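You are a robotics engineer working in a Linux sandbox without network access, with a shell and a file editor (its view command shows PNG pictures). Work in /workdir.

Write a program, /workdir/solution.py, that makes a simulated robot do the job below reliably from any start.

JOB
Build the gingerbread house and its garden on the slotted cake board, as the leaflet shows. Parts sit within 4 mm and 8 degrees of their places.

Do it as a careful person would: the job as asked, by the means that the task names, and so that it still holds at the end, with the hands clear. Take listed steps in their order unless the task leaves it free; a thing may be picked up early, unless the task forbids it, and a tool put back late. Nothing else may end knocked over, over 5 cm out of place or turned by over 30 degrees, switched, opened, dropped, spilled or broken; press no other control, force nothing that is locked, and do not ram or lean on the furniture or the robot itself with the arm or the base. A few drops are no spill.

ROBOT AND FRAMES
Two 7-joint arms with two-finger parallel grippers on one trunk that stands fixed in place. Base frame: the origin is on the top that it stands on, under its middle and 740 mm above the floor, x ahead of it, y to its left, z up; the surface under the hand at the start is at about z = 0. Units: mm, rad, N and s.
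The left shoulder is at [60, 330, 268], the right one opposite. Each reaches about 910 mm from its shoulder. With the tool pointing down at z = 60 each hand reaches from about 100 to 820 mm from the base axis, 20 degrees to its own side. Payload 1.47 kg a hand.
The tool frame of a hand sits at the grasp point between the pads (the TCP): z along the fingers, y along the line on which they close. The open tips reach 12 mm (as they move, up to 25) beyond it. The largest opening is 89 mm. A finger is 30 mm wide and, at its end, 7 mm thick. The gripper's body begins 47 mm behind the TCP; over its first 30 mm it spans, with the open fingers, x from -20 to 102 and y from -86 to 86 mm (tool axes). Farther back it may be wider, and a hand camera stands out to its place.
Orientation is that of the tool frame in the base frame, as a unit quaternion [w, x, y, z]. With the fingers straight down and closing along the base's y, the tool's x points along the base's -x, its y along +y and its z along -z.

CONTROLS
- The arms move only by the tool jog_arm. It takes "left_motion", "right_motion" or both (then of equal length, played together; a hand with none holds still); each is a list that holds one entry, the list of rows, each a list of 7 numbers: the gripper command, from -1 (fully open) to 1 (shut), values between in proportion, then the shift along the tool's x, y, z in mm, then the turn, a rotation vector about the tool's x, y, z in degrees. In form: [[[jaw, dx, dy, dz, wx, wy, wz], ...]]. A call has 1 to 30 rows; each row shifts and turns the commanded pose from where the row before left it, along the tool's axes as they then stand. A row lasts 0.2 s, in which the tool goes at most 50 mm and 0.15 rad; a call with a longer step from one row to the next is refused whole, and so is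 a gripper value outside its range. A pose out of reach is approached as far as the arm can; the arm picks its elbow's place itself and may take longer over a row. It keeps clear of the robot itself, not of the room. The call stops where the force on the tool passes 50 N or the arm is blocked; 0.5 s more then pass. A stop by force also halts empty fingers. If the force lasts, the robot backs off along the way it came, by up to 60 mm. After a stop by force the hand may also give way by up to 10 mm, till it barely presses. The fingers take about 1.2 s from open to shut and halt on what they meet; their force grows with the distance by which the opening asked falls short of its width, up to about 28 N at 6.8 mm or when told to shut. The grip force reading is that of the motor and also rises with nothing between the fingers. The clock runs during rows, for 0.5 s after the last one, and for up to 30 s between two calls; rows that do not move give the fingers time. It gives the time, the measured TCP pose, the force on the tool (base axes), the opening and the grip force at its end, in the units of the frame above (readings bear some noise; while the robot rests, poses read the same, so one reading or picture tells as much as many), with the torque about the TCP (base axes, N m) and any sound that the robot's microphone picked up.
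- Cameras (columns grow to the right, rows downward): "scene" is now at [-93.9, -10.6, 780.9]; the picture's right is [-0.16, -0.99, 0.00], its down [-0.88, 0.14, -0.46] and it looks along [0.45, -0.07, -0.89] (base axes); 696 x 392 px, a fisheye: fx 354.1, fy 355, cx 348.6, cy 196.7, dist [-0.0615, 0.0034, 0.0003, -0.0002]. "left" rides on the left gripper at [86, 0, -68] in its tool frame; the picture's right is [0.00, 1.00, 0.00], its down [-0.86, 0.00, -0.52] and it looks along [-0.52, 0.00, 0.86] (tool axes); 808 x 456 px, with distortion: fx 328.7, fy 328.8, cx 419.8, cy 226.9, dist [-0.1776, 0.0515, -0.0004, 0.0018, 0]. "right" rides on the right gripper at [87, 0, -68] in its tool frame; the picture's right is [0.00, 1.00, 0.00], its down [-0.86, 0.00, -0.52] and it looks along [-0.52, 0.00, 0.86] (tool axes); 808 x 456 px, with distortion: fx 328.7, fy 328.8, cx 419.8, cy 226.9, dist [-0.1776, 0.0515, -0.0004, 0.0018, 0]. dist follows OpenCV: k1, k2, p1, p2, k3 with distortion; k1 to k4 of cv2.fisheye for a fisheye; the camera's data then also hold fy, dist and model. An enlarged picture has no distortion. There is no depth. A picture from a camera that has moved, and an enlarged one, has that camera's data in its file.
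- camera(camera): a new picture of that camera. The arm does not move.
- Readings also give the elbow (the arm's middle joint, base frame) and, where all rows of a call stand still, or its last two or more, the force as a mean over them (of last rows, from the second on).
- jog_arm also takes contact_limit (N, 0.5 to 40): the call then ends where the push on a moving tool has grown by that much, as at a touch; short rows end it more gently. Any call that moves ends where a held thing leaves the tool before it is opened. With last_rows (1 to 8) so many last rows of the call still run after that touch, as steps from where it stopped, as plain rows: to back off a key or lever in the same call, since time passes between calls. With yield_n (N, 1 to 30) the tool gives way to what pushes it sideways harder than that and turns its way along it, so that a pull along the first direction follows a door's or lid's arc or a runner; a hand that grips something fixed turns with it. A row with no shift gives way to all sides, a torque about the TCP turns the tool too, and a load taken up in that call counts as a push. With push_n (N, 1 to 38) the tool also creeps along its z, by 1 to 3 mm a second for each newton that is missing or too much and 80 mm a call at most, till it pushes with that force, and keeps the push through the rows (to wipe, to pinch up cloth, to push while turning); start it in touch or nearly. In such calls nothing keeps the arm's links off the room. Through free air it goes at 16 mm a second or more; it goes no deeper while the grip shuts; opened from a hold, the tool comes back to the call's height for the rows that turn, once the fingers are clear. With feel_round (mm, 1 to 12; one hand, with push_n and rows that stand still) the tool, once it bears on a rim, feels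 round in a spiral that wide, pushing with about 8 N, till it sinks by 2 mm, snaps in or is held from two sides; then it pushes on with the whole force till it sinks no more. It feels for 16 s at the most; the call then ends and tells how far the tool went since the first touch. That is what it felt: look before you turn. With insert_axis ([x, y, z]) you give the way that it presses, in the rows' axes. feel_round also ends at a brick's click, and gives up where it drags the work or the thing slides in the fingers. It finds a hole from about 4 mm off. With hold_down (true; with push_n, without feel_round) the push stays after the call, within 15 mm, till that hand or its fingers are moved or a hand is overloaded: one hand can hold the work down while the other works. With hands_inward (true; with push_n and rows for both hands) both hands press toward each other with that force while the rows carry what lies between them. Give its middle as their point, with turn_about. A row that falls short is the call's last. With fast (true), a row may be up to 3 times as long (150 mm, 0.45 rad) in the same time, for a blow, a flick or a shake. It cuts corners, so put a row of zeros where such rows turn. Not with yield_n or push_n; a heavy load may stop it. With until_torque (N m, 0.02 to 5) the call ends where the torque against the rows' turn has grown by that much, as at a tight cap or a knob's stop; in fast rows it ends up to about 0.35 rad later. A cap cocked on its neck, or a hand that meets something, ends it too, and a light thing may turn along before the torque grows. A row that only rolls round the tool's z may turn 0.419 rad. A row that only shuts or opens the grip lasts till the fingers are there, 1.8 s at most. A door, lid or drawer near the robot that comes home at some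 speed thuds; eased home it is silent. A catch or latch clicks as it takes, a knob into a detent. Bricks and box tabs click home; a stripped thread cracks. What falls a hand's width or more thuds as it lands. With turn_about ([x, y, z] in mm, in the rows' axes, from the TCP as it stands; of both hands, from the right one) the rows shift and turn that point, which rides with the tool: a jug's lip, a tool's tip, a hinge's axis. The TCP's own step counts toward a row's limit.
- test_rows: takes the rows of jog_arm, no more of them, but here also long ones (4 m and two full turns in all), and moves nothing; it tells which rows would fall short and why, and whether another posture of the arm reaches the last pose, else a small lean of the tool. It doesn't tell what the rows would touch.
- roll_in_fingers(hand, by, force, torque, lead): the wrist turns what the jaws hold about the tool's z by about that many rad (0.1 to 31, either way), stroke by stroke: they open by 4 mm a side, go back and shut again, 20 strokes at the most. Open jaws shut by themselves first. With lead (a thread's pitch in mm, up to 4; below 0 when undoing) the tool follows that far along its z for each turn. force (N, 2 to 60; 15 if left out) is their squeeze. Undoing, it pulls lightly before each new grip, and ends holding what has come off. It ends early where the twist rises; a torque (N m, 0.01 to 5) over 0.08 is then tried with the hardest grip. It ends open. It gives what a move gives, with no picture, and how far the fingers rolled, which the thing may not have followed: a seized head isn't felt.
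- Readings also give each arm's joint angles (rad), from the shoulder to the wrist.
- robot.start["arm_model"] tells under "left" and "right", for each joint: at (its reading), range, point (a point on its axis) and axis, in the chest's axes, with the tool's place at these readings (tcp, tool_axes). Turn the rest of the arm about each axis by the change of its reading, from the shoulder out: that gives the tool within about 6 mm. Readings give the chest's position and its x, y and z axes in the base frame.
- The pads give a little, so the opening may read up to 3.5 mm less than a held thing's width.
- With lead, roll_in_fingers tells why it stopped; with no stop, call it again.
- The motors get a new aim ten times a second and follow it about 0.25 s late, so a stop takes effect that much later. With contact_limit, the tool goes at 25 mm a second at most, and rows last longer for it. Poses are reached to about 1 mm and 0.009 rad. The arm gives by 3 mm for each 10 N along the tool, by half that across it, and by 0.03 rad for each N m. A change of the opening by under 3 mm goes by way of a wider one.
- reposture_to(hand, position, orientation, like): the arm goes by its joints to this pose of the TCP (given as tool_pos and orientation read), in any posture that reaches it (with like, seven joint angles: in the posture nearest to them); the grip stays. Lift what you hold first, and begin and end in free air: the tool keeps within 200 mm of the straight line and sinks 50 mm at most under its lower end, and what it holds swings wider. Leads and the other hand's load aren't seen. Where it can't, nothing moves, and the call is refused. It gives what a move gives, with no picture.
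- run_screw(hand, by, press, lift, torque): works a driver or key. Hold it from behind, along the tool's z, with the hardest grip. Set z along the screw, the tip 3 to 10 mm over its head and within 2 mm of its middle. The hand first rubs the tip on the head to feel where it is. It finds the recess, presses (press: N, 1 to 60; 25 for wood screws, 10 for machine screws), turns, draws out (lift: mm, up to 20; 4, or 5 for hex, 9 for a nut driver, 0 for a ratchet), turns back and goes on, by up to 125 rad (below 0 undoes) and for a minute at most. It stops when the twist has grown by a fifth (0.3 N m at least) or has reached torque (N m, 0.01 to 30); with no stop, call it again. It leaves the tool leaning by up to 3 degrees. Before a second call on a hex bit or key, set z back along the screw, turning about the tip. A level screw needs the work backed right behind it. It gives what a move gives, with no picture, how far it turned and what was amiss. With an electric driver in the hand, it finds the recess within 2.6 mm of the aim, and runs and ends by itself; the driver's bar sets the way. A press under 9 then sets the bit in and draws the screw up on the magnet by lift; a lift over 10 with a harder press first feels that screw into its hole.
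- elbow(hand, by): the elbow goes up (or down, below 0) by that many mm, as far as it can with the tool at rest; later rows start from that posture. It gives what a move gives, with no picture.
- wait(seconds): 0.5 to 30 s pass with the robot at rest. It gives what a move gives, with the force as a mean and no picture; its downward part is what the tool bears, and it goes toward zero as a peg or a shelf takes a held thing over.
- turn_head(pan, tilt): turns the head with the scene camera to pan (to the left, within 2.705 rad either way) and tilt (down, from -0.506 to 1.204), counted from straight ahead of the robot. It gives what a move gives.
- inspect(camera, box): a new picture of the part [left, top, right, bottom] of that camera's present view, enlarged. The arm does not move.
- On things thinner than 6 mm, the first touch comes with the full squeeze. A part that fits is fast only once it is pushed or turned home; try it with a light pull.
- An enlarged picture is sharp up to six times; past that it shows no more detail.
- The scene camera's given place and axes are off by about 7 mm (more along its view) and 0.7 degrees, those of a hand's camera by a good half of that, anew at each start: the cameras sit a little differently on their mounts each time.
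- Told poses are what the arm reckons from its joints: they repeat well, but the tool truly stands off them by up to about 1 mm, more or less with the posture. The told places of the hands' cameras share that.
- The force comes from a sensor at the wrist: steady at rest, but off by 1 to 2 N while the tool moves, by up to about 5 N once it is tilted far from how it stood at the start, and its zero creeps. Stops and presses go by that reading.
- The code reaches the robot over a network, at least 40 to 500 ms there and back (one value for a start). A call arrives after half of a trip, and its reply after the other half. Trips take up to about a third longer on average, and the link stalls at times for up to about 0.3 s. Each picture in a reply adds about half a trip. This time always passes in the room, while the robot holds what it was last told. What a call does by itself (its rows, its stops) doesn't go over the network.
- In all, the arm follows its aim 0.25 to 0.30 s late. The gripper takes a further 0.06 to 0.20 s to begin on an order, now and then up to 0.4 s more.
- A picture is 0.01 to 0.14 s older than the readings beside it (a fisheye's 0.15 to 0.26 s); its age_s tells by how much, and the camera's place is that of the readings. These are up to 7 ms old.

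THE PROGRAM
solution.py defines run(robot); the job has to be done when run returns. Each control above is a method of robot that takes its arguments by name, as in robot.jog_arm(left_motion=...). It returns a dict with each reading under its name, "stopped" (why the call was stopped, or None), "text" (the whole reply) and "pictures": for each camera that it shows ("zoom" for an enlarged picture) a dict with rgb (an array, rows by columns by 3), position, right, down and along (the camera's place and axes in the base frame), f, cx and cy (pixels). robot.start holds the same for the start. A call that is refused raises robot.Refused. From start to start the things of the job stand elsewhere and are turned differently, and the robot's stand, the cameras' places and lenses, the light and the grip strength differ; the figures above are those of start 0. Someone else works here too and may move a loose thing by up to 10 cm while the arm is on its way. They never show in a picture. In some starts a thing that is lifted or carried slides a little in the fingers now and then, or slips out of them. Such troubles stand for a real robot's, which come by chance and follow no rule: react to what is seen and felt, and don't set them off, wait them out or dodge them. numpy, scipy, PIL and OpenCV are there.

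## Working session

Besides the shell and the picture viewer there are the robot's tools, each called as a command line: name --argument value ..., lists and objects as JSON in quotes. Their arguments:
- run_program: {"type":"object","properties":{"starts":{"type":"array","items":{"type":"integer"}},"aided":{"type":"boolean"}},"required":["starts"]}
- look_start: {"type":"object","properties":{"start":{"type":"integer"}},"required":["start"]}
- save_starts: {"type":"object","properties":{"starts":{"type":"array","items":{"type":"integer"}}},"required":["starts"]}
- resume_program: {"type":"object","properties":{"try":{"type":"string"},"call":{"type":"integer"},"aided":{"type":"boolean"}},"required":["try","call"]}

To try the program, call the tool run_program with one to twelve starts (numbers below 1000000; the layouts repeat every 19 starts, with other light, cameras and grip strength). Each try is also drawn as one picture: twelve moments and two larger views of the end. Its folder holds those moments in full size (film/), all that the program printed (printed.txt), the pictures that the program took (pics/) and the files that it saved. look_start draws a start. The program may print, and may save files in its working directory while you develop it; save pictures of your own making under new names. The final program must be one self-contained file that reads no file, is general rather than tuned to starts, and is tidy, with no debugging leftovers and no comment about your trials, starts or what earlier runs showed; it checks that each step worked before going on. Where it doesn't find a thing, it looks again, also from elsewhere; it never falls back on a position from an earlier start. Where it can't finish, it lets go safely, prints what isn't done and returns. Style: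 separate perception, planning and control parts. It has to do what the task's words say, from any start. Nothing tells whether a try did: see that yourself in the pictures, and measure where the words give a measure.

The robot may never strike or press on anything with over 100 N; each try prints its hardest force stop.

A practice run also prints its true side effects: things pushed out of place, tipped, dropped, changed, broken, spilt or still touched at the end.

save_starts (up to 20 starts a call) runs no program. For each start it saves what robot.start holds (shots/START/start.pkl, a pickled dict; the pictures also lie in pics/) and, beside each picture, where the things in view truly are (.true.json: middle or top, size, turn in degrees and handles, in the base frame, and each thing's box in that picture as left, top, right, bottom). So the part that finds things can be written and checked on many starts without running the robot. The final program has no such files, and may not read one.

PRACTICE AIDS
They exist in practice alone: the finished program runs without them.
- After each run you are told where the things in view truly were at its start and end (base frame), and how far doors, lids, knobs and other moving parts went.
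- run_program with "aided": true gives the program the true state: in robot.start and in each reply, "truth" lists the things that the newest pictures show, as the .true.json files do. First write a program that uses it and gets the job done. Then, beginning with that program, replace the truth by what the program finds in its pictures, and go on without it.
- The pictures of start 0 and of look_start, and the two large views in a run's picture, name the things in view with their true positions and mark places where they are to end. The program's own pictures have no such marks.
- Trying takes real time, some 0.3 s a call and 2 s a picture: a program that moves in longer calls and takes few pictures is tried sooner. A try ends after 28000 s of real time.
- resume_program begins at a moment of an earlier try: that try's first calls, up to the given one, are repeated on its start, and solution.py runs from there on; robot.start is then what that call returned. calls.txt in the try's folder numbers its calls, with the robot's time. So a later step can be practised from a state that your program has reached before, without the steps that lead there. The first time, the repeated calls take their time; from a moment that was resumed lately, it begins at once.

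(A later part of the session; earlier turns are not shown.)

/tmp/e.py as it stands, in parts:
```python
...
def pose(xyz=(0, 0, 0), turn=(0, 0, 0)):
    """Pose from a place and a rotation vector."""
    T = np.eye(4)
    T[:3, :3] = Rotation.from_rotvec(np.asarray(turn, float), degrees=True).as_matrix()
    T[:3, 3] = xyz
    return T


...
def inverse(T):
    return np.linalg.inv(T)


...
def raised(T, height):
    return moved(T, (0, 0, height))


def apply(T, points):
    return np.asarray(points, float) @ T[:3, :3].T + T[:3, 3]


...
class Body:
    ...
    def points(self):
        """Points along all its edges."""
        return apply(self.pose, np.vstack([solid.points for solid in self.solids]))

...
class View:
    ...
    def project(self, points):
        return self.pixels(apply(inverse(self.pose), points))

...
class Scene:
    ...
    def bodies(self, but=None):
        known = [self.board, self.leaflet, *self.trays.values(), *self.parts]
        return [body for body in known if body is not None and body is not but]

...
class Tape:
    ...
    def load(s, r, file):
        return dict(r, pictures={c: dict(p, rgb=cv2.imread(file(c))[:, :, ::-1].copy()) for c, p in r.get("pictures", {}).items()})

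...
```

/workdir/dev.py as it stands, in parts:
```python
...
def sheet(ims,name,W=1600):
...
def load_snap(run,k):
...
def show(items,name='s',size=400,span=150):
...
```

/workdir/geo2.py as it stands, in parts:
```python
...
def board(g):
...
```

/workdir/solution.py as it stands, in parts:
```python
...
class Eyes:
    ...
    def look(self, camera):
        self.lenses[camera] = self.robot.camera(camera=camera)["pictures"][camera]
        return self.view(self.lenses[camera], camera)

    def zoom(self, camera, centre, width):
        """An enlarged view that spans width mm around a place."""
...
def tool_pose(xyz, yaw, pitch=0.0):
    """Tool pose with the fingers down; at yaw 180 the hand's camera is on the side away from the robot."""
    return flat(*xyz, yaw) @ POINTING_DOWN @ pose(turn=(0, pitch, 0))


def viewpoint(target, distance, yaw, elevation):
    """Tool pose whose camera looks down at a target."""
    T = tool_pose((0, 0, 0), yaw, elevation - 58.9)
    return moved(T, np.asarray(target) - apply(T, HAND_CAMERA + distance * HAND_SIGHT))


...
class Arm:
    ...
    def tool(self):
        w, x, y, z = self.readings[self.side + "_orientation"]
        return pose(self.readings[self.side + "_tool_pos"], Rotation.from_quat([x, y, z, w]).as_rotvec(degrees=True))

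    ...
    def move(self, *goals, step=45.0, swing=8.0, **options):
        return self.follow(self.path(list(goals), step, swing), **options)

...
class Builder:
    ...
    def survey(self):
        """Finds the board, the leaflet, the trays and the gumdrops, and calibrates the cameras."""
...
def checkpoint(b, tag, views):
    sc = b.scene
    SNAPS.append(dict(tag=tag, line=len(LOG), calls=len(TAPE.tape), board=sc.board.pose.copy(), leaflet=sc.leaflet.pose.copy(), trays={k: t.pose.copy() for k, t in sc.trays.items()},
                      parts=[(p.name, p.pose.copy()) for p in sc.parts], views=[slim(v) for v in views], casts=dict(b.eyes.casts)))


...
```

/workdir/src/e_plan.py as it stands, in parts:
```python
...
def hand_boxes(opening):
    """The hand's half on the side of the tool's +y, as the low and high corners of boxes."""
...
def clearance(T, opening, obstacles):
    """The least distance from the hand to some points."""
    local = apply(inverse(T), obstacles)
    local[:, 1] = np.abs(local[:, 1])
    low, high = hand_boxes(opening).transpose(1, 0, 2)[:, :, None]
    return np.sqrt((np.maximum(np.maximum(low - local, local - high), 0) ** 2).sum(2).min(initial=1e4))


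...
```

```bash
cd /workdir && cat src/a_geometry.py src/c_edges.py; cat dev.py build.py
```

```text
import functools
import itertools
from collections import namedtuple

import cv2
import numpy as np
from scipy.ndimage import map_coordinates
from scipy.spatial import cKDTree
from scipy.spatial.transform import Rotation

# ============================================================================
# Geometry: poses are 4 x 4 matrices, lengths mm, angles degrees
# ============================================================================


def pose(xyz=(0, 0, 0), turn=(0, 0, 0)):
    """Pose from a place and a rotation vector."""
    T = np.eye(4)
    T[:3, :3] = Rotation.from_rotvec(np.asarray(turn, float), degrees=True).as_matrix()
    T[:3, 3] = xyz
    return T


def flat(x=0, y=0, z=0, yaw=0):
    """Pose that is turned about z only."""
    return pose((x, y, z), (0, 0, yaw))


def inverse(T):
    return np.linalg.inv(T)


def moved(T, shift):
    """T shifted along the base's axes."""
    return pose(shift) @ T


def raised(T, height):
    return moved(T, (0, 0, height))


def apply(T, points):
    return np.asarray(points, float) @ T[:3, :3].T + T[:3, 3]


def turn_of(T):
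    return Rotation.from_matrix(T[:3, :3]).as_rotvec(degrees=True)


def twist_of(T):
    """The six numbers that pose() makes T from."""
    return np.r_[T[:3, 3], turn_of(T)]


def apart(A, B):
    """The distance and the angle between two poses."""
    twist = twist_of(inverse(A) @ B)
    return np.linalg.norm(twist[:3]), np.linalg.norm(twist[3:])


def yaw_of(T):
    return np.degrees(np.arctan2(T[1, 0], T[0, 0]))


def wrap(angle, period=360.0):
    return (angle + period / 2) % period - period / 2


def unit(v):
    v = np.asarray(v, float)
    return v / (np.linalg.norm(v, axis=-1, keepdims=True) + 1e-12)


class Solid:
    """A closed polyhedron of one paint, with sample points along its edges."""

    def __init__(self, vertices, faces, paint, rounding=0.0, spacing=2.0):
        self.vertices = np.asarray(vertices, float)
        self.paint, self.rounding = paint, rounding
        areas = np.array([np.cross(self.vertices[f], np.roll(self.vertices[f], -1, 0)).sum(0) for f in faces])
        if sum(a @ self.vertices[f[0]] for a, f in zip(areas, faces)) < 0:
            faces, areas = [f[::-1] for f in faces], -areas
        self.faces, self.normals = faces, unit(areas)
        self.offsets = np.array([n @ self.vertices[f[0]] for n, f in zip(self.normals, faces)])
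        owner = {(a, b): k for k, f in enumerate(faces) for a, b in zip(f, f[1:] + f[:1])}
        samples = []
        for (a, b), k in owner.items():
            if a < b and self.normals[k] @ self.normals[owner[b, a]] < 0.9999:
                start, span = self.vertices[a], self.vertices[b] - self.vertices[a]
                count = max(1, int(np.linalg.norm(span) / spacing))
                samples += [(start + span * (i + 0.5) / count, unit(span), self.normals[k], self.normals[owner[b, a]])
                            for i in range(count)]
        self.points, self.tangents, self.side_a, self.side_b = np.array(samples).transpose(1, 0, 2)


def loft(loops, paint, closed=False, at=np.eye(4), **options):
    """Solid through loops of equally many points; closed joins the last to the first."""
    n, count = len(loops[0]), len(loops)
    faces = [[k * n + i, k * n + (i + 1) % n, (k + 1) % count * n + (i + 1) % n, (k + 1) % count * n + i]
             for k in range(count if closed else count - 1) for i in range(n)]
    if not closed:
        faces += [list(range(n))[::-1], list(range((count - 1) * n, count * n))]
    return Solid(apply(at, np.vstack(loops)), faces, paint, **options)


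def rectangle(length, width, z):
    return [(sx * length / 2, sy * width / 2, z) for sx, sy in ((1, 1), (-1, 1), (-1, -1), (1, -1))]


def circle(radius, z, count=24):
    return [(radius * np.cos(a), radius * np.sin(a), z) for a in np.arange(count) * 2 * np.pi / count]


def block(length, width, low, high, paint, **options):
    return loft([rectangle(length, width, low), rectangle(length, width, high)], paint, **options)


def lathe(profile, paint, **options):
    return loft([circle(radius, z) for radius, z in profile], paint, **options)


class Body:
    """Solids that move together, with their pose in the base frame."""

    def __init__(self, solids, at=np.eye(4), name=""):
        self.solids, self.pose, self.name = solids, at.copy(), name
        corners = np.vstack([solid.vertices for solid in solids])
        self.low, self.high = corners.min(0), corners.max(0)

    @property
    def middle(self):
        return apply(self.pose, (self.low + self.high) / 2)

    def box(self, margin=0.0):
        """The corners of the box around it."""
        return apply(self.pose, list(itertools.product(*zip(self.low - margin, self.high + margin))))

    def points(self):
        """Points along all its edges."""
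        return apply(self.pose, np.vstack([solid.points for solid in self.solids]))

    def at(self, T):
        return Body(self.solids, T, self.name)


# ============================================================================
# Perception: pictures, and models fitted to the edges in them
# ============================================================================

TRACKED_PAINTS = ("white", "brown", "red", "sugar", "tray", "green", "yellow", "purple")
EDGE_WEIGHT = 0.15  # neighbouring edge points share their errors


def camera_pose(picture):
    axes = np.array([picture["right"], picture["down"], picture["along"]], float).T
    return pose(picture["position"], Rotation.from_matrix(axes).as_rotvec(degrees=True))


class View:
    """A picture without distortion and the pose of its camera (right, down, along)."""

    def __init__(self, picture, camera=None):
        self.camera = camera
        self.hands = []
        self.told = camera_pose(picture)
        self.pose = self.told.copy()
        self.f, self.centre = float(picture["f"]), np.array([picture["cx"], picture["cy"]], float)
        rgb = np.ascontiguousarray(picture["rgb"], np.uint8)
        self.valid = np.ones(rgb.shape[:2], bool)
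        if picture.get("dist") is not None:
            rgb = self._straighten(rgb, picture)
        self.raw = rgb
        self.size = np.array(rgb.shape[1::-1])
        self.balance(np.ones(3))

    def balance(self, cast):
        self.rgb = cv2.GaussianBlur(self.raw.astype(np.float32), (3, 3), 0.6) / np.asarray(cast, np.float32)

    def _straighten(self, rgb, picture):
        lens = np.array([[self.f, 0, self.centre[0]], [0, picture.get("fy", self.f), self.centre[1]], [0, 0, 1]])
        margin = np.array([70, 30])
        self.centre = self.centre + margin
        ideal = np.array([[self.f, 0, self.centre[0]], [0, self.f, self.centre[1]], [0, 0, 1]])
        size = tuple(int(n) for n in np.array(rgb.shape[1::-1]) + 2 * margin)
        model = cv2.fisheye if picture.get("model") == "fisheye" else cv2
        u, v = model.initUndistortRectifyMap(lens, np.array(picture["dist"], float), np.eye(3), ideal, size,
                                             cv2.CV_32FC1)
        self.valid = (u > 1) & (v > 1) & (u < rgb.shape[1] - 2) & (v < rgb.shape[0] - 2)
        return cv2.remap(rgb, u, v, cv2.INTER_CUBIC)

    def pixels(self, local):
        """Pixels of points that are given in the camera's axes."""
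        return self.f * local[..., :2] / np.maximum(local[..., 2:], 1.0) + self.centre

    def project(self, points):
        return self.pixels(apply(inverse(self.pose), points))

    def scale(self, point):
        """Pixels per mm at a point."""
        return self.f / max(apply(inverse(self.pose), point)[2], 60.0)

    def rays(self, pixels):
        pixels = np.asarray(pixels, float)
        local = np.concatenate([(pixels - self.centre) / self.f, np.ones(pixels.shape[:-1] + (1,))], -1)
        return unit(local @ self.pose[:3, :3].T)

    def on_level(self, pixels, z):
        """Where the rays through pixels meet the level z."""
        rays, eye = self.rays(pixels), self.pose[:3, 3]
        return eye + rays * (z - eye[2]) / np.minimum(rays[..., 2:], -1e-3)

    def lookup(self, image, pixels, outside=0):
        """Values of an image of this view's size at the nearest pixels."""
        u, v = np.moveaxis(np.rint(pixels).astype(int), -1, 0)
        inside = (u >= 0) & (v >= 0) & (u < self.size[0]) & (v < self.size[1])
        return np.where(inside, image[np.clip(v, 0, self.size[1] - 1), np.clip(u, 0, self.size[0] - 1)], outside)

    def colours(self, pixels):
        where = [pixels[..., 1], pixels[..., 0]]
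        return np.stack([map_coordinates(self.rgb[..., k], where, order=1, mode="nearest") for k in range(3)], -1)


def ramp(value, low, high):
    return np.clip((value - low) / (high - low), 0, 1)


def likeness(rgb, paint):
    """How much colours look like a paint, from 0 to 1."""
    r, g, b = np.moveaxis(np.log(np.maximum(rgb, 0) + 6), -1, 0)
    if paint == "blue":
        return ramp(b - r, 0.15, 0.4)
    if paint == "white":
        return ramp(b - r, 0.38, 0.1) * ramp(b - r, -0.5, -0.3) * ramp(g, 3.8, 4.3)
    if paint == "brown":
        return ramp(r - g, 0.3, 0.46) * ramp(r - g, 1.2, 0.9) * ramp(g - b, 0.1, 0.3)
    if paint == "red":
        return ramp(r - g, 0.8, 1.15) * ramp(r - b, 0.2, 0.5)
    if paint == "green":
        return ramp(g - r, 0.15, 0.5) * ramp(g - b, 0.1, 0.4)
    if paint == "yellow":
        return ramp(g - b, 0.65, 1.0) * ramp(r - g, 0.38, 0.24) * ramp(r - g, -0.2, -0.05)
    if paint == "purple":
        return ramp(b - g, 0.25, 0.6) * ramp(r - g, 0.1, 0.35)
    if paint == "paper":
        return ramp(np.abs(r - b), 0.5, 0.3) * ramp(g, 4.5, 4.9)
    if paint == "sugar":
        return np.maximum(ramp(g, 4.95, 5.25) * ramp(r - b, 0.45, 0.3), ramp(r - g, 0.2, 0.4) * ramp(g - b, 0.3, 0.15))
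    if paint == "tray":
        return ramp(np.abs(r - b), 0.4, 0.2) * ramp(g, 5.4, 5.15)
    raise ValueError(paint)


def clipped(polygon, near=8.0):
    """The part of a polygon, in camera axes, that lies ahead of the lens."""
    out = []
    for a, b in zip(polygon, np.roll(polygon, -1, 0)):
        if a[2] >= near:
            out.append(a)
        if (a[2] >= near) != (b[2] >= near):
            out.append(a + (b - a) * (near - a[2]) / (b[2] - a[2]))
    return np.array(out)


class Drawing:
    """What a view should show of some bodies: the solid and its depth at each pixel."""

    def __init__(self, view, bodies):
        self.view = view
        bodies = bodies + [hand.at(view.pose @ hand.pose) for hand in view.hands]
        self.solids = [(None, None)] + [(body, solid) for body in bodies for solid in body.solids]
        self.index = np.zeros(view.size[::-1], np.int16)
        self.nearness = np.zeros(view.size[::-1], np.float32)
        self.paints = np.array(["table"] + [solid.paint for _, solid in self.solids[1:]])
        to_camera = inverse(view.pose)
        for number, (body, solid) in enumerate(self.solids[1:], 1):
            self._draw(number, solid, to_camera @ body.pose)

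    def _draw(self, number, solid, T):
        view, corners = self.view, apply(T, solid.vertices)
        pixels, ahead = view.pixels(corners), corners[:, 2] > 8
        if not ahead.any() or ahead.all() and ((pixels.max(0) < 0).any() or (pixels.min(0) > view.size).any()):
            return
        normals = solid.normals @ T[:3, :3].T
        offsets = solid.offsets + normals @ T[:3, 3]
        for k in np.flatnonzero(offsets < -1e-3):
            face = solid.faces[k]
            if not ahead[face].any():
                continue
            outline = pixels[face] if ahead[face].all() else view.pixels(clipped(corners[face]))
            low = np.maximum(np.floor(outline.min(0)), 0).astype(int)
            high = np.minimum(np.ceil(outline.max(0)) + 1, view.size).astype(int)
            if (high <= low).any():
                continue
            mask = np.zeros((high - low)[::-1], np.uint8)
            cv2.fillPoly(mask, [np.rint((outline - low) * 16).astype(np.int32)], 1, shift=4)
            a, b, c = (normals[k] / offsets[k]).tolist()
            x, y = (np.arange(low[i], high[i], dtype=np.float32) - float(view.centre[i]) for i in (0, 1))
            nearness = np.minimum(a / view.f * x + (b / view.f * y + c)[:, None], 1 / max(corners[face, 2].min(), 8))
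            window = np.s_[low[1]:high[1], low[0]:high[0]]
            front = (mask > 0) & (nearness > self.nearness[window])
            self.nearness[window][front] = nearness[front]
            self.index[window][front] = number

    def painted(self):
        return self.paints[self.index]

    def mask(self, body=None, paint=None):
        chosen = [b is not None and (body is None or b is body) and paint in (None, s.paint) for b, s in self.solids]
        return np.array(chosen)[self.index]

    def outline(self, body):
        """Per solid: visible outline points (body's axes), their pixels and outward normals."""
        view = self.view
        T = inverse(view.pose) @ body.pose
        eye = inverse(T)[:3, 3]
        for number, (owner, solid) in enumerate(self.solids):
            if owner is not body or solid.paint not in TRACKED_PAINTS:
                continue
            sight = solid.points - eye
            rim = (sight * solid.side_a).sum(1) * (sight * solid.side_b).sum(1) < 0
            rim &= np.abs((unit(sight) * solid.tangents).sum(1)) < 0.97
            a, b = solid.side_a[rim], solid.side_b[rim]
            outward = unit(np.cross(sight[rim], solid.tangents[rim]))
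            outward *= np.sign((outward * (a + b)).sum(1, keepdims=True))
            points = solid.points[rim] + solid.rounding * (outward - (a + b) / (1 + (a * b).sum(1, keepdims=True)))
            local = apply(T, points)
            pixels, normals = view.pixels(local), unit((outward @ T[:3, :3].T)[:, :2])
            gap = (2.0 + 0.4 * solid.rounding * view.f / np.maximum(local[:, 2:], 8)) * normals
            inner, outer = pixels - 1.2 * normals, pixels + gap
            seen = (local[:, 2] > 10) & (view.lookup(self.index, inner) == number)
            seen &= self.paints[view.lookup(self.index, outer)] != solid.paint
            for side, slack in ((inner, 12), (outer, 3)):
                seen &= view.lookup(self.nearness, side) * (local[:, 2] - slack) < 1
                seen &= view.lookup(view.valid, side) > 0
            for shift in (-4, 4):
                seen &= self.paints[view.lookup(self.index, pixels + shift * normals)] != "black"
            if seen.any():
                yield solid, points[seen], pixels[seen], normals[seen]


class Edges:
    """Outline points of a body, matched to where their paint ends in a view within reach mm."""

    def __init__(self, drawing, body, reach):
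        self.view, self.body = drawing.view, body
        scale = self.view.scale(body.middle)
        self.noise = np.hypot(0.4, 0.2 * scale)
        self.expected = 0
        found = [(np.zeros((0, 3)), np.zeros((0, 2)), np.zeros((0, 2)))]
        for solid, points, pixels, normals in drawing.outline(body):
            offsets, good = self._search(solid.paint, pixels, normals, max(2.0, reach * scale))
            self.expected += len(points)
            found.append((points[good], (pixels + offsets[:, None] * normals)[good], normals[good]))
        self.points, self.pixels, self.normals = (np.vstack(column) for column in zip(*found))

    def _search(self, paint, pixels, normals, reach):
        half = 5
        steps = np.arange(-int(2 * reach) - half, int(2 * reach) + half + 1) / 2
        places = pixels[:, None] + steps[:, None] * normals[:, None]
        profile = self.view.colours(places)
        like = likeness(profile, paint)
        count = len(steps) - 2 * half
        drop = (like[:, 1:count + 1] + like[:, 2:count + 2] - like[:, -count - 1:-1] - like[:, -count:]) / 2
        change = np.linalg.norm(profile[:, half - 1:-half - 1] - profile[:, half + 1:1 - half], axis=2)
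        merit = drop + 0.5 * change / (change + 20) - 0.25 * np.abs(steps[half:-half]) / reach
        best, rows = merit.argmax(1), np.arange(len(pixels))
        window = profile[rows[:, None], best[:, None] + np.arange(2 * half + 1)]
        contrast = window[:, 1:3].mean(1) - window[:, -3:-1].mean(1)
        slope = np.maximum(-(np.diff(window, axis=1) * contrast[:, None]).sum(2), 0) ** 2 + 1e-9
        fine = (slope * (np.arange(2 * half) - half + 0.5) / 2).sum(1) / slope.sum(1)
        good = (drop[rows, best] > 0.35) & (self.view.lookup(self.view.valid, places[rows, best + 2 * half]) > 0)
        return steps[half + best] + fine, good

    def misses(self):
        """How far the model's points now lie from their edges, in units of the noise."""
        pixels = self.view.pixels(apply(inverse(self.view.pose) @ self.body.pose, self.points))
        return ((pixels - self.pixels) * self.normals).sum(1) / self.noise


def agreement(edges):
    """The share of the expected outline that was found where the model has it."""
    return sum((np.abs(e.misses()) < 2.5).sum() for e in edges) / max(sum(e.expected for e in edges), 12)


def adjust(place, spread, edges, x, tolerance):
    """Finds the parameters for place(), which sets poses, that lay outlines on their matched edges.

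    Each parameter is held toward zero by its expected spread.
    """
    def misses(z):
        place(z * spread)
        return np.concatenate([e.misses() for e in edges])

    z = x / spread
    now = misses(z)
    slopes = np.array([misses(z + step) - now for step in 1e-3 * np.eye(len(z))]).T / 1e-3
    for allowed in np.geomspace(max(1.5, tolerance), 1.5, 6):
        weighted = slopes * (EDGE_WEIGHT / (1 + (now / allowed) ** 2))[:, None]
        z = z - np.linalg.solve(weighted.T @ slopes + np.eye(len(z)), weighted.T @ now + z)
        now = misses(z)
    return z * spread


def match_edges(views, targets, scenery, reach):
    bodies = targets + [body for body in scenery if body not in targets]
    return [Edges(drawing, body, reach) for drawing in (Drawing(view, bodies) for view in views) for body in targets]


def fit(place, spread, views, targets, scenery, reaches, x=None):
    """Matches edges and adjusts in turn, within ever shorter reach. Gives the last matches."""
    spread = np.asarray(spread, float)
    x = np.zeros(len(spread)) if x is None else np.asarray(x, float)
    for reach in reaches:
        place(x)
        edges = match_edges(views, targets, scenery, reach)
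        x = adjust(place, spread, edges, x, 2 * reach)
    return edges
import glob
for f in sorted(glob.glob('/workdir/src/*.py')): exec(compile(open(f).read(),f,'exec'))
import pickle,tools,json,time
np.set_printoptions(precision=2,suppress=True,linewidth=200)
def overlay(view,bodies,name=None,paints=('white','blue','brown','red','sugar','tray','wood'),s=1,crop=None):
    dr=Drawing(view,bodies);im=cv2.resize(view.raw,None,fx=s,fy=s,interpolation=cv2.INTER_CUBIC)
    for b in bodies:
        for so,P,px,n in dr.outline(b):
            for p in px: cv2.circle(im,tuple(np.rint(((p+.5)*s-.5)*16).astype(int)),12,(255,0,255) if so.paint!='brown' else (0,255,255),-1,cv2.LINE_AA,4)
    if crop is not None: im=im[int(crop[1]*s):int(crop[3]*s),int(crop[0]*s):int(crop[2]*s)]
    if name: tools.save(name,im)
    return im
def sheet(ims,name,W=1600):
    rows=[];cur=[]
    for im in ims:
        if cur and sum(i.shape[1] for i in cur)+im.shape[1]>W: rows.append(cur);cur=[]
        cur.append(im)
    rows.append(cur);out=[]
    for r in rows:
        h=max(i.shape[0] for i in r);out.append(np.hstack([np.pad(i,((0,h-i.shape[0]),(0,0),(0,0))) for i in r]))
    W=max(o.shape[1] for o in out)
    tools.save(name,np.vstack([np.pad(o,((0,0),(0,W-o.shape[1]),(0,0))) for o in out]))
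def load_snap(run,k):
    run='runs/'+run if not run.startswith('runs/') else run
    d=pickle.load(open(run+'/tape.pkl','rb'));s=d['snaps'][k]
    files=[f for f in sorted(glob.glob(run+"/pics/*.png"),key=lambda f:int(os.path.basename(f).split("_")[0])) if "/000_" not in f]
    pics=[p for n,kw,r in d['tape'][1:] for p in r['pictures'].values()]
    sc=Scene();sc.board.pose=s['board'];sc.leaflet=Body(leaflet_shape(),s['leaflet']);sc.trays={k:Body(tray_shape(k),T) for k,T in s['trays'].items()}
    sc.parts=[Part(n,T) for n,T in s['parts']];vs=[]
    for w in s['views']:
        v=View(dict(pics[w['number']-1],rgb=cv2.imread(files[w['number']-1])[:,:,::-1]),w['camera']);v.pose=w['pose'];v.balance(s['casts'][v.camera])
        v.hands=[Body(gripper_shape(o),T) for o,T in w['hands']];vs.append(v)
    return sc,vs,s['tag']
def show(items,name='s',size=400,span=150):
    ims=[]
    for run,k,*rest in items:
        sc,vs,tag=load_snap(run,k);kind=tag.split(' ',1)[-1];c=[p for p in sc.parts if p.name==kind]
        for v in vs:
            if c:
                tools_=[v.pose@h.pose for h in v.hands];p=min(c,key=lambda p:min(np.linalg.norm(p.middle-T[:3,3]) for T in tools_))
                u=v.project(p.middle);r=min(span/2*v.scale(p.middle),230);s=size/2/r
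                im=overlay(v,sc.bodies(),s=s);im=np.pad(im,((size,size),(size,size),(0,0)));x,y=np.clip((u*s).astype(int)+size//2,0,np.array(im.shape[1::-1])-size);im=im[y:y+size,x:x+size].copy()
            else: im=overlay(v,sc.bodies(),s=800/v.size[0])
            cv2.putText(im,f'{run[4:]} {k} {v.camera}',(4,16),0,.5,(255,255,0),1);ims.append(im)
    sheet(ims,name,1610 if not c else 3*size+5)
import glob,sys
final='final' in sys.argv
out=''
for f in sorted(glob.glob('/workdir/src/*.py')):
    if final and 'z_dev' in f: continue
    out+=''.join(l for l in open(f) if not(final and l.rstrip().endswith('# DEV')))
for a in sys.argv[1:]:
    if '=' in a: out+=a+'\n'
open('/workdir/solution.py','w').write(out)
compile(out,'solution','exec')
```

```bash
cd /workdir && for s in 2 7; do echo "#### $s"; awk -v pat="gumdrop" '/^=====/{on=($0~pat)} on' runs/019_start$s/log.txt | grep -v "^travel.*None$\|^fits\|^elbow" | cut -c1-170; done
```

```text
#### 2
===== red gumdrop 455.00
plan left grip [-0.    0.   29.59  0.   -0.    0.  ] open 35.50 cost 7.42
pre#61 [ 0.75 -0.82  0.02 -0.    0.   -0.  ] agree [(0.83, 46)] 
down None [ 0.78 -0.48  0.22] [ 1.1 -0.5 -0.5]
grip 14.80 16.80 4.70 [ 1.  -0.9 -0.5]
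held#62 [ 0.14 -0.7  -0.01 -0.06 -0.74 -0.01] agree [(1.0, 19), (0.0, 0), (0.0, 0)] 
lower None [-0.23 -0.2   0.73] [ 1.1 -0.6 -0.3] w 16.80
held#63 [-0.29 -0.05  0.19 -0.06  3.41 -0.  ] agree [(1.0, 13), (0.0, 0), (0.25, 5)] 
placed#64 [-0.1   0.15  0.95 -0.34 -1.07  0.  ] agree [(1.0, 32), (0.0, 0), (0.94, 32)] 
===== green gumdrop 484.80
plan right grip [ 2.14  0.   30.28  0.    5.    0.  ] open 35.50 cost 31.04
pre#65 [0.24 0.58 0.03 0.   0.   0.  ] agree [(1.0, 46)] 
down None [-0.4   0.03 -1.42] [ 0.7 -0.2  0.2]
grip 14.80 16.80 5.10 [ 0.6 -0.1  0.1]
held#66 [ 0.78  0.15 -0.03 -0.    0.4  -0.  ] agree [(1.0, 19), (0.0, 0), (0.0, 0)] 
lower STOPPED [-0.09 -0.04 12.29] [ 0.6 -0.4  1.1] w 16.80
held#67 [-0.97  0.62  0.06  0.01  0.51  0.  ] agree [(1.0, 18), (0.0, 0), (0.0, 0)] 
lower STOPPED [ 0.36  0.13 12.02] [ 0.6 -0.2  0.2] w 16.80
held#68 [-0.6   0.78  0.03  0.04  0.33  0.  ] agree [(1.0, 18), (0.0, 0), (0.0, 0)] 
lower STOPPED [ 0.22  0.22 11.99] [0.6 0.  0.4] w 16.80
TROUBLE green gumdrop it does not go into its seat
cpu 65.61 calls 393 shots 172
#### 7
===== red gumdrop 460.80
plan left grip [-0.    0.   29.59  0.   -0.    0.  ] open 35.50 cost 8.72
pre#61 [ 1.24 -1.08  0.02  0.    0.   -0.  ] agree [(0.85, 46)] 
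down None [-0.4   0.02  0.01] [-0.2 -0.3  0. ]
grip 14.80 16.80 4.70 [ 0.1  0.1 -0.1]
held#62 [-0.03  0.04 -0.02  0.02 -0.62 -0.  ] agree [(1.0, 19), (0.0, 0), (0.0, 0)] 
lower STOPPED [0.69 0.31 1.49] [-0.4 -0.2  0.4] w 16.80
held#63 [-0.74 -0.4  -0.01 -0.   -0.01 -0.  ] agree [(0.94, 18), (0.0, 0), (0.0, 0)] 
placed#64 [-0.67  0.05  0.77 -0.18  2.22  0.  ] agree [(1.0, 32), (0.0, 0), (1.0, 32)] 
===== green gumdrop 490.80
plan left grip [ 2.14  0.   30.28  0.    5.    0.  ] open 35.50 cost 6.19
pre#65 [ 0.38 -0.12  0.02  0.    0.   -0.  ] agree [(1.0, 41)] 
down None [-0.45 -0.07  0.7 ] [ 0.2  0.1 -0.4]
grip 14.80 16.80 5.50 [ 0.1  0.  -0.3]
held#66 [-0.3   0.08  0.02 -0.04 -0.04 -0.  ] agree [(0.95, 19), (0.0, 0), (0.0, 0)] 
lower None [-0.13  0.5   0.29] [ 0.  -0.1  0.1] w 16.80
held#67 [-1.24 -0.46  0.08 -0.02  0.36  0.  ] agree [(0.83, 10), (0.0, 0), (0.0, 0)] 
placed#68 [-0.44 -1.03  0.85 -2.81  1.    0.  ] agree [(1.0, 33), (0.0, 0), (0.97, 32)] 
===== yellow gumdrop 520.30
plan left grip [11.41  0.   31.18  0.   20.    0.  ] open 35.50 cost 12.99
pre#69 [ 1.22 -0.32  0.01 -0.    0.    0.  ] agree [(0.77, 31)] 
down None [0.22 0.4  0.52] [ 0.  -0.4 -0.2]
grip 14.80 16.40 6.40 [ 0.  -0.3 -0.3]
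held#70 [-0.25 -0.21  0.17 -0.03 -0.72  0.01] agree [(1.0, 14), (0.0, 0), (0.0, 3)] 
lower STOPPED [ 0.28 -0.16 13.33] [ 0.5 -1.5  1.2] w 16.40
held#71 [-0.95 -0.5   0.39 -0.07 -0.57  0.03] agree [(1.0, 14), (0.0, 0), (0.33, 4)] 
lower STOPPED [ 0.09 -0.43 15.15] [ 0.4 -1.9  1.7] w 16.40
held#72 [-0.61 -0.59  0.15 -0.09 -0.95  0.04] agree [(1.0, 14), (0.0, 0), (0.17, 2)] 
lower STOPPED [ 0.95  0.1  16.48] [ 1.8 -1.3  1.8] w 16.40
TROUBLE yellow gumdrop it does not go into its seat
cpu 62.13 calls 414 shots 182
```

```bash
cd /workdir && for s in 4 9 10; do echo "#### $s"; awk -v pat="gumdrop" '/^=====/{on=($0~pat)} on' runs/019_start$s/log.txt | grep -v "^travel.*None$\|^fits\|^elbow\|^down\|^pre" | cut -c1-150; done
```

```text
#### 4
===== red gumdrop 460.70
plan left grip [-2.14  0.   30.28  0.   -5.    0.  ] open 35.50 cost 6.12
grip 14.80 16.70 4.80 [-0.5  0.6  0.1]
held#63 [-0.15  0.04 -0.13 -0.   -2.09  0.  ] agree [(1.0, 18), (0.0, 0), (0.0, 0)] 
lower STOPPED [ 0.59 -0.3   1.31] [-0.8  0.9  0.6] w 16.70
held#64 [-0.26 -0.1  -0.03 -0.02  0.07 -0.  ] agree [(1.0, 16), (0.0, 0), (0.0, 0)] 
placed#65 [-0.08 -0.77  0.93 -2.68  0.96  0.  ] agree [(1.0, 32), (0.0, 0), (1.0, 32)] 
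===== green gumdrop 488.30
plan left grip [-2.14  0.   30.28  0.   -5.    0.  ] open 35.50 cost 6.60
grip 14.80 16.70 5.70 [-0.6  0.7  0.2]
held#67 [ 0.17 -0.62  0.01 -0.06 -0.49 -0.  ] agree [(1.0, 18), (0.0, 0), (0.0, 0)] 
lower None [-1.02  0.01  1.17] [-0.6  0.6 -0.3] w 16.70
held#68 [-1.02  0.01 -0.1  -0.01  0.5   0.  ] agree [(0.92, 13), (0.0, 0), (0.0, 0)] 
placed#69 [ 0.38 -1.41  1.24 -9.92 -2.05  0.  ] agree [(0.88, 34), (0.0, 0), (1.0, 32)] 
NOT IN PLACE green gumdrop
===== yellow gumdrop 518.80
plan left grip [ 2.14  0.   30.28  0.    5.    0.  ] open 35.50 cost 5.75
grip 14.80 16.70 4.80 [-0.5  0.5 -0.1]
held#71 [-0.16 -0.21  0.02 -0.03 -0.35 -0.  ] agree [(0.95, 19), (0.08, 1), (0.0, 0)] 
lower None [-1.37 -0.38  0.64] [-0.2  0.5 -0.3] w 16.70
held#72 [-0.43 -0.    0.06  0.06  1.76 -0.  ] agree [(1.0, 19), (0.08, 1), (0.0, 0)] 
placed#73 [-0.24  0.9   1.07  1.68  2.41 -0.  ] agree [(1.0, 33), (1.0, 27), (0.97, 33)] 
===== purple gumdrop 546.80
plan left grip [ 2.14  0.   30.28  0.    5.    0.  ] open 35.50 cost 5.88
grip 14.80 16.70 3.20 [-0.3  0.5 -0.1]
held#75 [-0.39 -0.46  0.47 -0.04 -1.5  -0.  ] agree [(0.89, 19), (0.75, 9), (0.0, 0)] 
lower None [-0.38  0.69 -0.5 ] [-0.1  0.3 -0.2] w 16.70
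held#76 [ 0.25  0.16 -0.22  0.01 -0.41 -0.  ] agree [(0.83, 10), (0.25, 3), (0.0, 0)] 
placed#77 [-0.73 -1.58  1.35 -6.95  4.33 -0.  ] agree [(0.91, 35), (1.0, 30), (0.94, 33)] 
NOT IN PLACE purple gumdrop
cpu 76.18 calls 431 shots 192
#### 9
===== red gumdrop 549.80
plan left grip [-2.14  0.   30.28  0.   -5.    0.  ] open 35.50 cost 5.75
grip 14.80 16.60 5.60 [-0.4 -0.5  0.4]
held#62 [-0.29 -0.58 -0.15 -0.03 -2.28 -0.  ] agree [(1.0, 18), (0.0, 0), (0.0, 0)] 
lower STOPPED [ 1.25 -0.03  1.89] [-1.1  0.1  1. ] w 16.60
held#63 [-0.82 -0.5   0.13 -0.01  2.2   0.  ] agree [(1.0, 18), (0.0, 0), (0.25, 3)] 
placed#64 [ 0.02 -1.21  1.16 -5.77 -2.17  0.  ] agree [(0.91, 34), (0.0, 0), (0.97, 33)] 
NOT IN PLACE red gumdrop
===== green gumdrop 587.40
plan left grip [-2.14  0.   30.28  0.   -5.    0.  ] open 35.50 cost 6.14
grip 14.80 16.60 5.60 [-0.8  0.2  0.2]
held#66 [ 0.37 -0.72 -0.04 -0.06 -1.48 -0.01] agree [(1.0, 17), (0.0, 0), (0.0, 0)] 
lower None [ 0.84 -0.22  1.08] [-1.3  0.   1.4] w 16.60
held#67 [ 0.32 -0.68  0.02 -0.04 -0.31 -0.01] agree [(0.83, 10), (0.0, 0), (0.0, 0)] 
placed#68 [ 0.42 -0.93  1.12 -5.41 -1.19  0.  ] agree [(0.82, 33), (0.0, 0), (1.0, 32)] 
===== yellow gumdrop 625.80
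plan left grip [ 2.14  0.   30.28  0.    5.    0.  ] open 35.50 cost 7.37
grip 14.80 16.60 6.00 [-1.  -0.3  0.6]
held#70 [-0.2  -0.99  0.16 -0.09 -0.41  0.02] agree [(1.0, 19), (0.25, 3), (0.58, 7)] 
lower None [0.41 0.   0.5 ] [-0.5 -0.1  0.3] w 16.60
held#71 [-0.25 -0.27 -0.06  0.02 -1.53  0.  ] agree [(0.83, 10), (0.08, 1), (0.5, 6)] 
placed#72 [-1.18  1.32  1.07  4.85  4.46  0.  ] agree [(1.0, 34), (1.0, 26), (0.94, 32)] 
NOT IN PLACE yellow gumdrop
===== purple gumdrop 658.90
plan left grip [11.41  0.   31.18  0.   20.    0.  ] open 35.50 cost 21.53
grip 14.80 16.30 5.80 [-0.8 -0.5  0.4]
held#74 [-0.19 -0.48  0.07 -0.04 -0.37  0.03] agree [(1.0, 15), (0.17, 3), (0.08, 1)] 
lower STOPPED [ 2.35 -0.83 16.33] [-0.2  0.7  2.6] w 16.30
held#75 [ 0.2  -0.69 -0.03 -0.07  0.02  0.05] agree [(1.0, 14), (0.08, 1), (0.0, 1)] 
lower STOPPED [-0.06  0.26 15.23] [1.1 0.2 2.9] w 16.30
held#76 [-0.75 -1.03  0.24 -0.14 -0.27  0.07] agree [(1.0, 14), (0.0, 0), (0.0, 0)] 
lower STOPPED [-0.27  0.6  14.94] [0.  1.  2.8] w 16.30
TROUBLE purple gumdrop it does not go into its seat
cpu 74.80 calls 434 shots 192
#### 10
===== red gumdrop 605.00
plan left grip [ 2.14  0.   30.28  0.    5.    0.  ] open 35.50 cost 9.16
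grip 14.80 16.70 3.60 [-0.2  0.   0. ]
held#65 [ 0.45 -0.3  -0.   -0.03  1.21  0.  ] agree [(1.0, 18), (0.0, 0), (0.0, 0)] 
lower STOPPED [ 0.36 -0.37 10.34] [ 0.  -0.4  0.3] w 16.30
held#66 [-1.04 -0.65  0.05 -0.07 -0.64 -0.  ] agree [(1.0, 17), (0.0, 0), (0.0, 0)] 
lower STOPPED [ 0.12  0.12 10.56] [-0.1 -0.1  1.4] w 16.30
held#67 [-0.34 -0.14  0.01 -0.01 -0.82  0.  ] agree [(1.0, 18), (0.0, 0), (0.0, 0)] 
lower STOPPED [-0.05 -0.36 11.64] [ 0.4 -0.4  0.7] w 16.30
TROUBLE red gumdrop it does not go into its seat
cpu 51.76 calls 385 shots 167
```

```bash
cd /workdir && cat > t3.py <<'E'
from dev import *
for run,k in (('019_start2',67),('019_start7',71),('019_start9',75),('019_start10',66)):
    sc,vs,tag=load_snap(run,k)
    kind=tag.split(' ',1)[1]
    p=[p for p in sc.parts if p.name==kind][0]
    v=vs[0]; T=min([v.pose@h.pose for h in v.hands],key=lambda T:np.linalg.norm(T[:3,3]-p.middle))
    L=inverse(sc.board.pose)@T
    print(run,tag,'tool in board',L[:3,3],'x',L[:3,0],'y',L[:3,1],'z',L[:3,2])
    for dz in (0,-3,-8,-13):
        print('  dz',dz,[(b.name or 'x',round(clearance(raised(T,dz),26.5,b.points()),1)) for b in sc.bodies(p) if clearance(raised(T,dz),26.5,b.points())<20])
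show([('019_start2',67),('019_start7',71),('019_start9',75),('019_start10',66)],size=420,span=260)
E
python3 t3.py
```

```text
019_start2 held green gumdrop tool in board [61.73 25.64 55.48] x [0.96 0.26 0.08] y [ 0.26 -0.96 -0.  ] z [ 0.07  0.02 -1.  ]
  dz 0 [('x', np.float64(10.4)), ('door', np.float64(6.6)), ('peppermint stick', np.float64(14.5)), ('roof panel', np.float64(11.0)), ('roof panel', np.float64(16.6))]
  dz -3 [('x', np.float64(7.9)), ('door', np.float64(6.4)), ('peppermint stick', np.float64(14.3)), ('roof panel', np.float64(10.2)), ('roof panel', np.float64(16.3))]
  dz -8 [('x', np.float64(5.2)), ('door', np.float64(6.0)), ('peppermint stick', np.float64(13.9)), ('roof panel', np.float64(8.6)), ('roof panel', np.float64(15.9)), ('red gumdrop', np.float64(19.0))]
  dz -13 [('x', np.float64(1.0)), ('door', np.float64(5.6)), ('peppermint stick', np.float64(13.6)), ('roof panel', np.float64(7.2)), ('roof panel', np.float64(15.5)), ('red gumdrop', np.float64(17.4))]
019_start7 held yellow gumdrop tool in board [ 86.09 -26.55  58.82] x [ 0.94 -0.    0.35] y [-0. -1.  0.] z [ 0.35 -0.   -0.94]
  dz 0 [('x', np.float64(14.5)), ('peppermint stick', np.float64(9.7)), ('fence', np.float64(10.0)), ('roof panel', np.float64(11.4)), ('roof panel', np.float64(8.7)), ('red gumdrop', np.float64(15.1))]
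  dz -3 [('x', np.float64(12.2)), ('peppermint stick', np.float64(8.6)), ('fence', np.float64(8.4)), ('roof panel', np.float64(10.4)), ('roof panel', np.float64(7.6)), ('red gumdrop', np.float64(14.2))]
  dz -8 [('x', np.float64(8.8)), ('heart', np.float64(19.4)), ('peppermint stick', np.float64(6.8)), ('fence', np.float64(6.8)), ('roof panel', np.float64(8.6)), ('roof panel', np.float64(5.8)), ('red gumdrop', np.float64(12.7))]
  dz -13 [('x', np.float64(4.6)), ('heart', np.float64(17.5)), ('peppermint stick', np.float64(5.1)), ('fence', np.float64(6.8)), ('roof panel', np.float64(6.8)), ('roof panel', np.float64(4.1)), ('red gumdrop', np.float64(10.7))]
019_start9 held purple gumdrop tool in board [87.88 23.11 59.84] x [0.9  0.25 0.35] y [ 0.26 -0.97  0.01] z [ 0.34  0.09 -0.94]
  dz 0 [('x', np.float64(16.1)), ('peppermint stick', np.float64(15.2)), ('fence', np.float64(11.7)), ('roof panel', np.float64(13.0)), ('roof panel', np.float64(15.2)), ('green gumdrop', np.float64(12.3))]
  dz -3 [('x', np.float64(13.4)), ('peppermint stick', np.float64(14.1)), ('fence', np.float64(11.7)), ('roof panel', np.float64(12.0)), ('roof panel', np.float64(14.2)), ('green gumdrop', np.float64(11.2))]
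  dz -8 [('x', np.float64(9.3)), ('peppermint stick', np.float64(12.4)), ('fence', np.float64(8.8)), ('roof panel', np.float64(10.2)), ('roof panel', np.float64(12.4)), ('green gumdrop', np.float64(9.5)), ('yellow gumdrop', np.float64(20.0))]
  dz -13 [('x', np.float64(5.1)), ('peppermint stick', np.float64(10.6)), ('fence', np.float64(7.0)), ('roof panel', np.float64(8.5)), ('roof panel', np.float64(10.7)), ('green gumdrop', np.float64(7.0)), ('yellow gumdrop', np.float64(18.3))]
019_start10 held red gumdrop tool in board [ 62.18 -25.4   56.65] x [ 0.96 -0.26  0.06] y [-0.26 -0.96 -0.  ] z [ 0.06 -0.02 -1.  ]
  dz 0 [('x', np.float64(14.6)), ('heart', np.float64(2.6)), ('peppermint stick', np.float64(15.7)), ('roof panel', np.float64(16.3)), ('roof panel', np.float64(11.7))]
  dz -3 [('x', np.float64(11.6)), ('heart', np.float64(2.6)), ('peppermint stick', np.float64(15.5)), ('roof panel', np.float64(15.7)), ('roof panel', np.float64(10.9))]
  dz -8 [('x', np.float64(6.7)), ('heart', np.float64(2.6)), ('peppermint stick', np.float64(15.2)), ('roof panel', np.float64(15.3)), ('roof panel', np.float64(9.5))]
  dz -13 [('x', np.float64(1.8)), ('heart', np.float64(2.6)), ('peppermint stick', np.float64(14.9)), ('roof panel', np.float64(15.0)), ('roof panel', np.float64(8.0))]
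```

View /workdir/v/s.png

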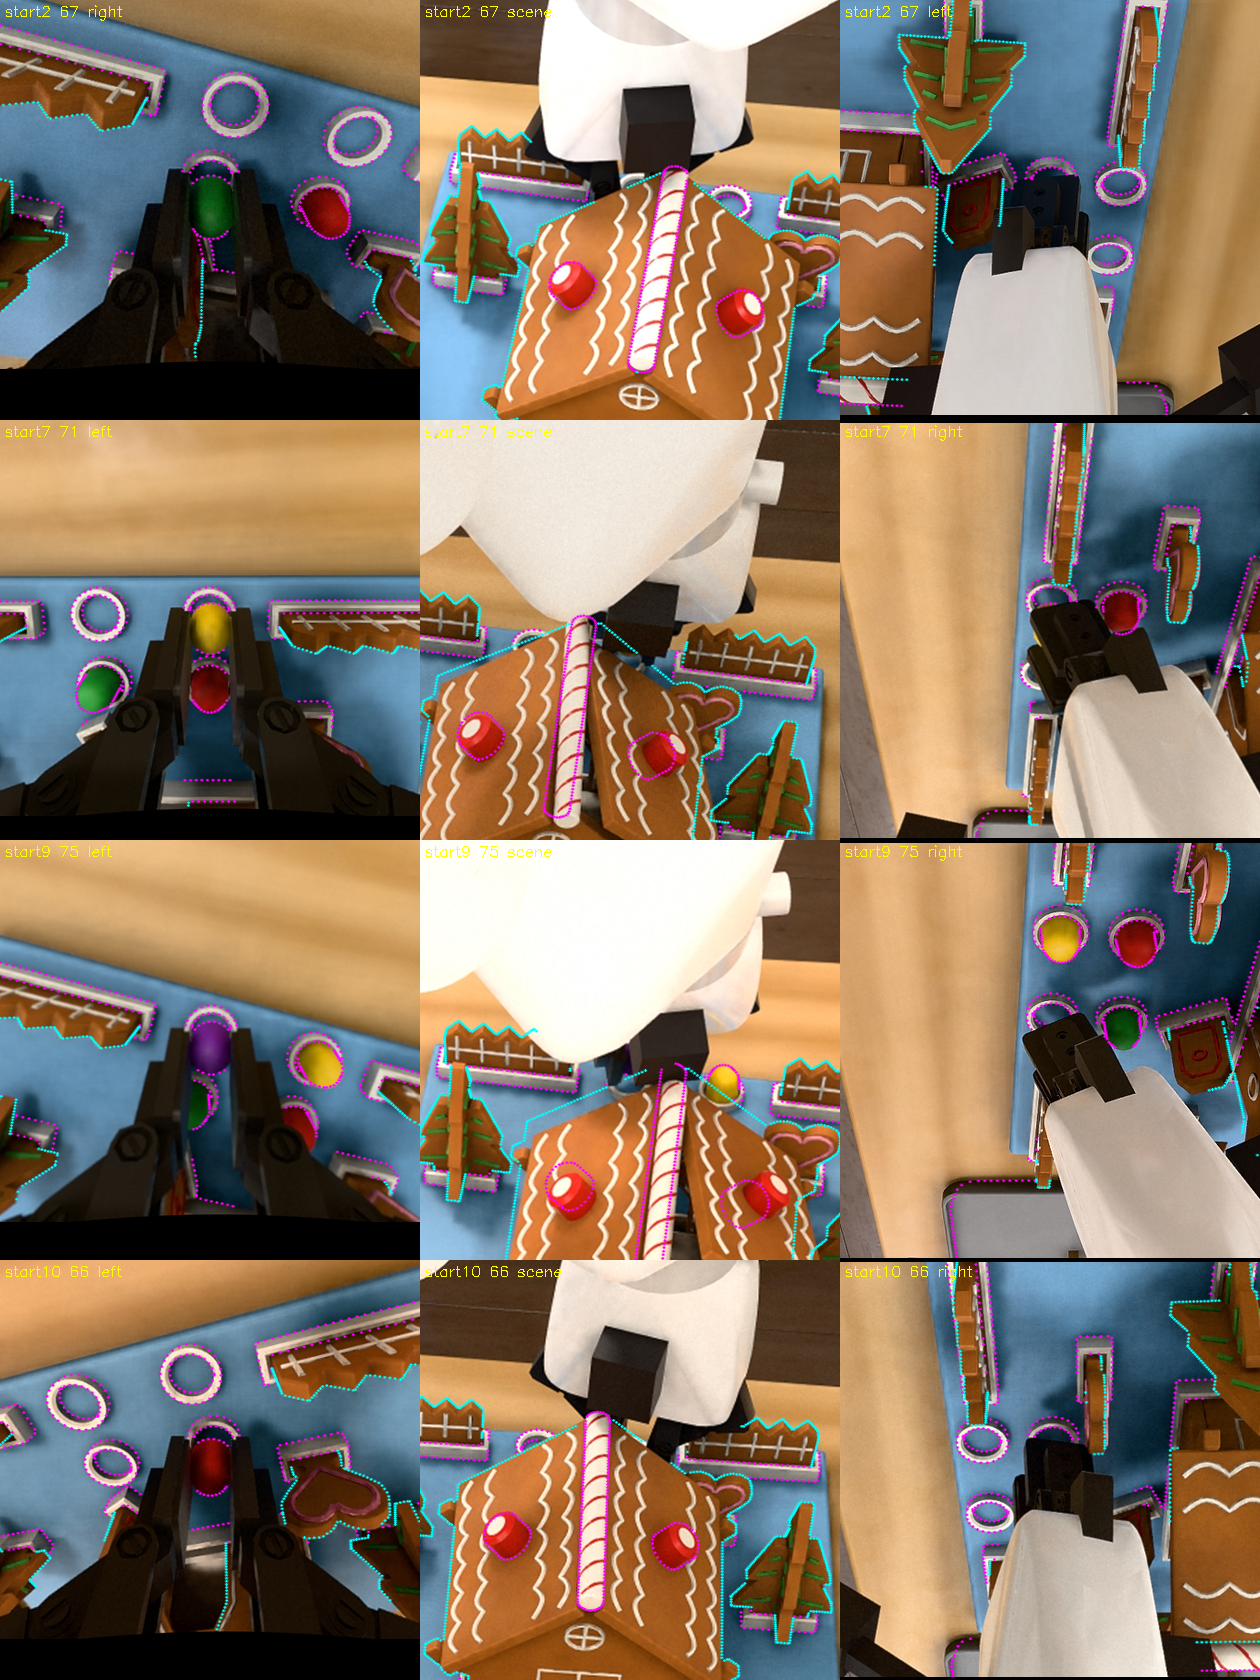

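```bash
cd /workdir && python3 build.py && cat >> solution.py <<'E'
def _run(robot):
    b=Builder(robot); L,R=b.arms['left'],b.arms['right']
    b.survey()
    L.move(raised(L.aim,100),tool_pose((520,200,260),180))
    R.move(raised(R.aim,100),viewpoint((520,200,340),380,-270,5))
    out=[]
    for yaw,op in ((180,26),(90,26),(90,16),(90,36),(270,26)):
        L.asked=op
        L.move(tool_pose((520,200,260),yaw))
        vs=[b.eyes.look('right'),b.eyes.zoom('right',L.tool[:3,3]+(0,0,80),420)]
        checkpoint(b,'hand %d %d'%(yaw,op),vs)
E
```

```text
(no output)
```

run_program --starts '[0]' --aided true

```text
start 0: the program ran to its end; ended at 53 s after 34 calls; force stops 1, the hardest at 58 N; side effects: none; picture: runs/020_start0/film.png
truly, at the start (base frame, mm): slotted cake board middle [496.0, 48.0, 12.0], turned 93.0 degrees; gingerbread door gable middle [435.0, -235.0, 56.0], turned 90.0 degrees; gingerbread window gable middle [390.0, -235.0, 56.0], turned 90.0 degrees; gingerbread side wall middle [480.0, -291.0, 34.0], turned 90.0 degrees; gingerbread roof panel middle [581.0, -291.0, 15.0], turned 90.0 degrees; gingerbread tree foot middle [435.0, 305.0, 35.0], turned 90.0 degrees; gingerbread tree top middle [390.0, 305.0, 43.0], turned 90.0 degrees; gingerbread fence middle [480.0, 301.0, 23.0], turned 90.0 degrees; gingerbread side wall middle [480.0, -179.0, 34.0], turned 90.0 degrees; gingerbread roof panel middle [581.0, -179.0, 15.0], turned 90.0 degrees; gingerbread tree foot middle [435.0, 405.0, 35.0], turned 90.0 degrees; gingerbread tree top middle [390.0, 405.0, 43.0], turned 90.0 degrees; gingerbread fence middle [480.0, 409.0, 23.0], turned 90.0 degrees; gingerbread door middle [525.0, 305.0, 28.0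], turned 90.0 degrees; gingerbread heart middle [525.0, 405.0, 27.0], turned 90.0 degrees; peppermint stick middle [573.0, 355.0, 17.0], turned 0.0 degrees
truly, at the end (base frame, mm): slotted cake board middle [496.0, 48.0, 12.0], turned 93.0 degrees; gingerbread door gable middle [435.0, -235.0, 56.0], turned 90.0 degrees; gingerbread window gable middle [390.0, -235.0, 56.0], turned 90.0 degrees; gingerbread side wall middle [480.0, -291.0, 34.0], turned 90.0 degrees; gingerbread roof panel middle [581.0, -291.0, 15.0], turned 90.0 degrees; gingerbread tree foot middle [435.0, 305.0, 35.0], turned 90.0 degrees; gingerbread tree top middle [390.0, 305.0, 43.0], turned 90.0 degrees; gingerbread fence middle [480.0, 301.0, 23.0], turned 90.0 degrees; gingerbread side wall middle [480.0, -179.0, 34.0], turned 90.0 degrees; gingerbread roof panel middle [581.0, -179.0, 15.0], turned 90.0 degrees; gingerbread tree foot middle [435.0, 405.0, 35.0], turned 90.0 degrees; gingerbread tree top middle [390.0, 405.0, 43.0], turned 90.0 degrees; gingerbread fence middle [480.0, 409.0, 23.0], turned 90.0 degrees; gingerbread door middle [525.0, 305.0, 28.0], turned 90.0 degrees; gingerbread heart middle [525.0, 405.0, 27.0], turned 90.0 degrees; peppermint stick middle [573.0, 355.0, 17.0], turned 0.0 degrees
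```

```bash
cd /workdir && cat > t4.py <<'E'
from dev import *
import sys
run=sys.argv[1]
d=pickle.load(open('runs/'+run+'/tape.pkl','rb'))
for i,(n,kw,r) in enumerate(d['tape']):
    if r.get('stopped'): print(i,n,r['stopped'],r['left_tool_pos'],r['right_tool_pos'],r['right_elbow'],r['right_contact_force'],r['left_contact_force'])
ims=[]
for k in range(1,len(d['snaps'])):
    sc,vs,tag=load_snap(run,k);v=vs[1]
    T=v.pose@v.hands[0].pose;op=int(tag.split()[2])
    im=v.raw.copy()
    for lo,hi in hand_boxes(op):
        for sg in (1,-1):
            C=np.array(list(itertools.product(*zip(lo,hi))))*(1,sg,1)
            px=v.project(apply(T,C))
            for a in range(8):
                for b in range(a):
                    if bin(a^b).count('1')==1: cv2.line(im,tuple(px[a].astype(int)),tuple(px[b].astype(int)),(0,255,0),1)
    ims+= [v.raw,im]
sheet(ims[:8],'s',1700)
E
python3 t4.py 020_start0
```

```text
22 jog_arm stopped in row 9 (left hand): the force on the tool passed its limit at 58 N (the readings are from after the stop) (hand on the other arm); the commanded pose is now the measured one [523.7, 178.2, 293.9] [467.7, 80.7, 243.5] [184.9, -239.0, 522.1] [-0.4, 0.6, -0.7] [0.8, -0.1, 0.5]
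```

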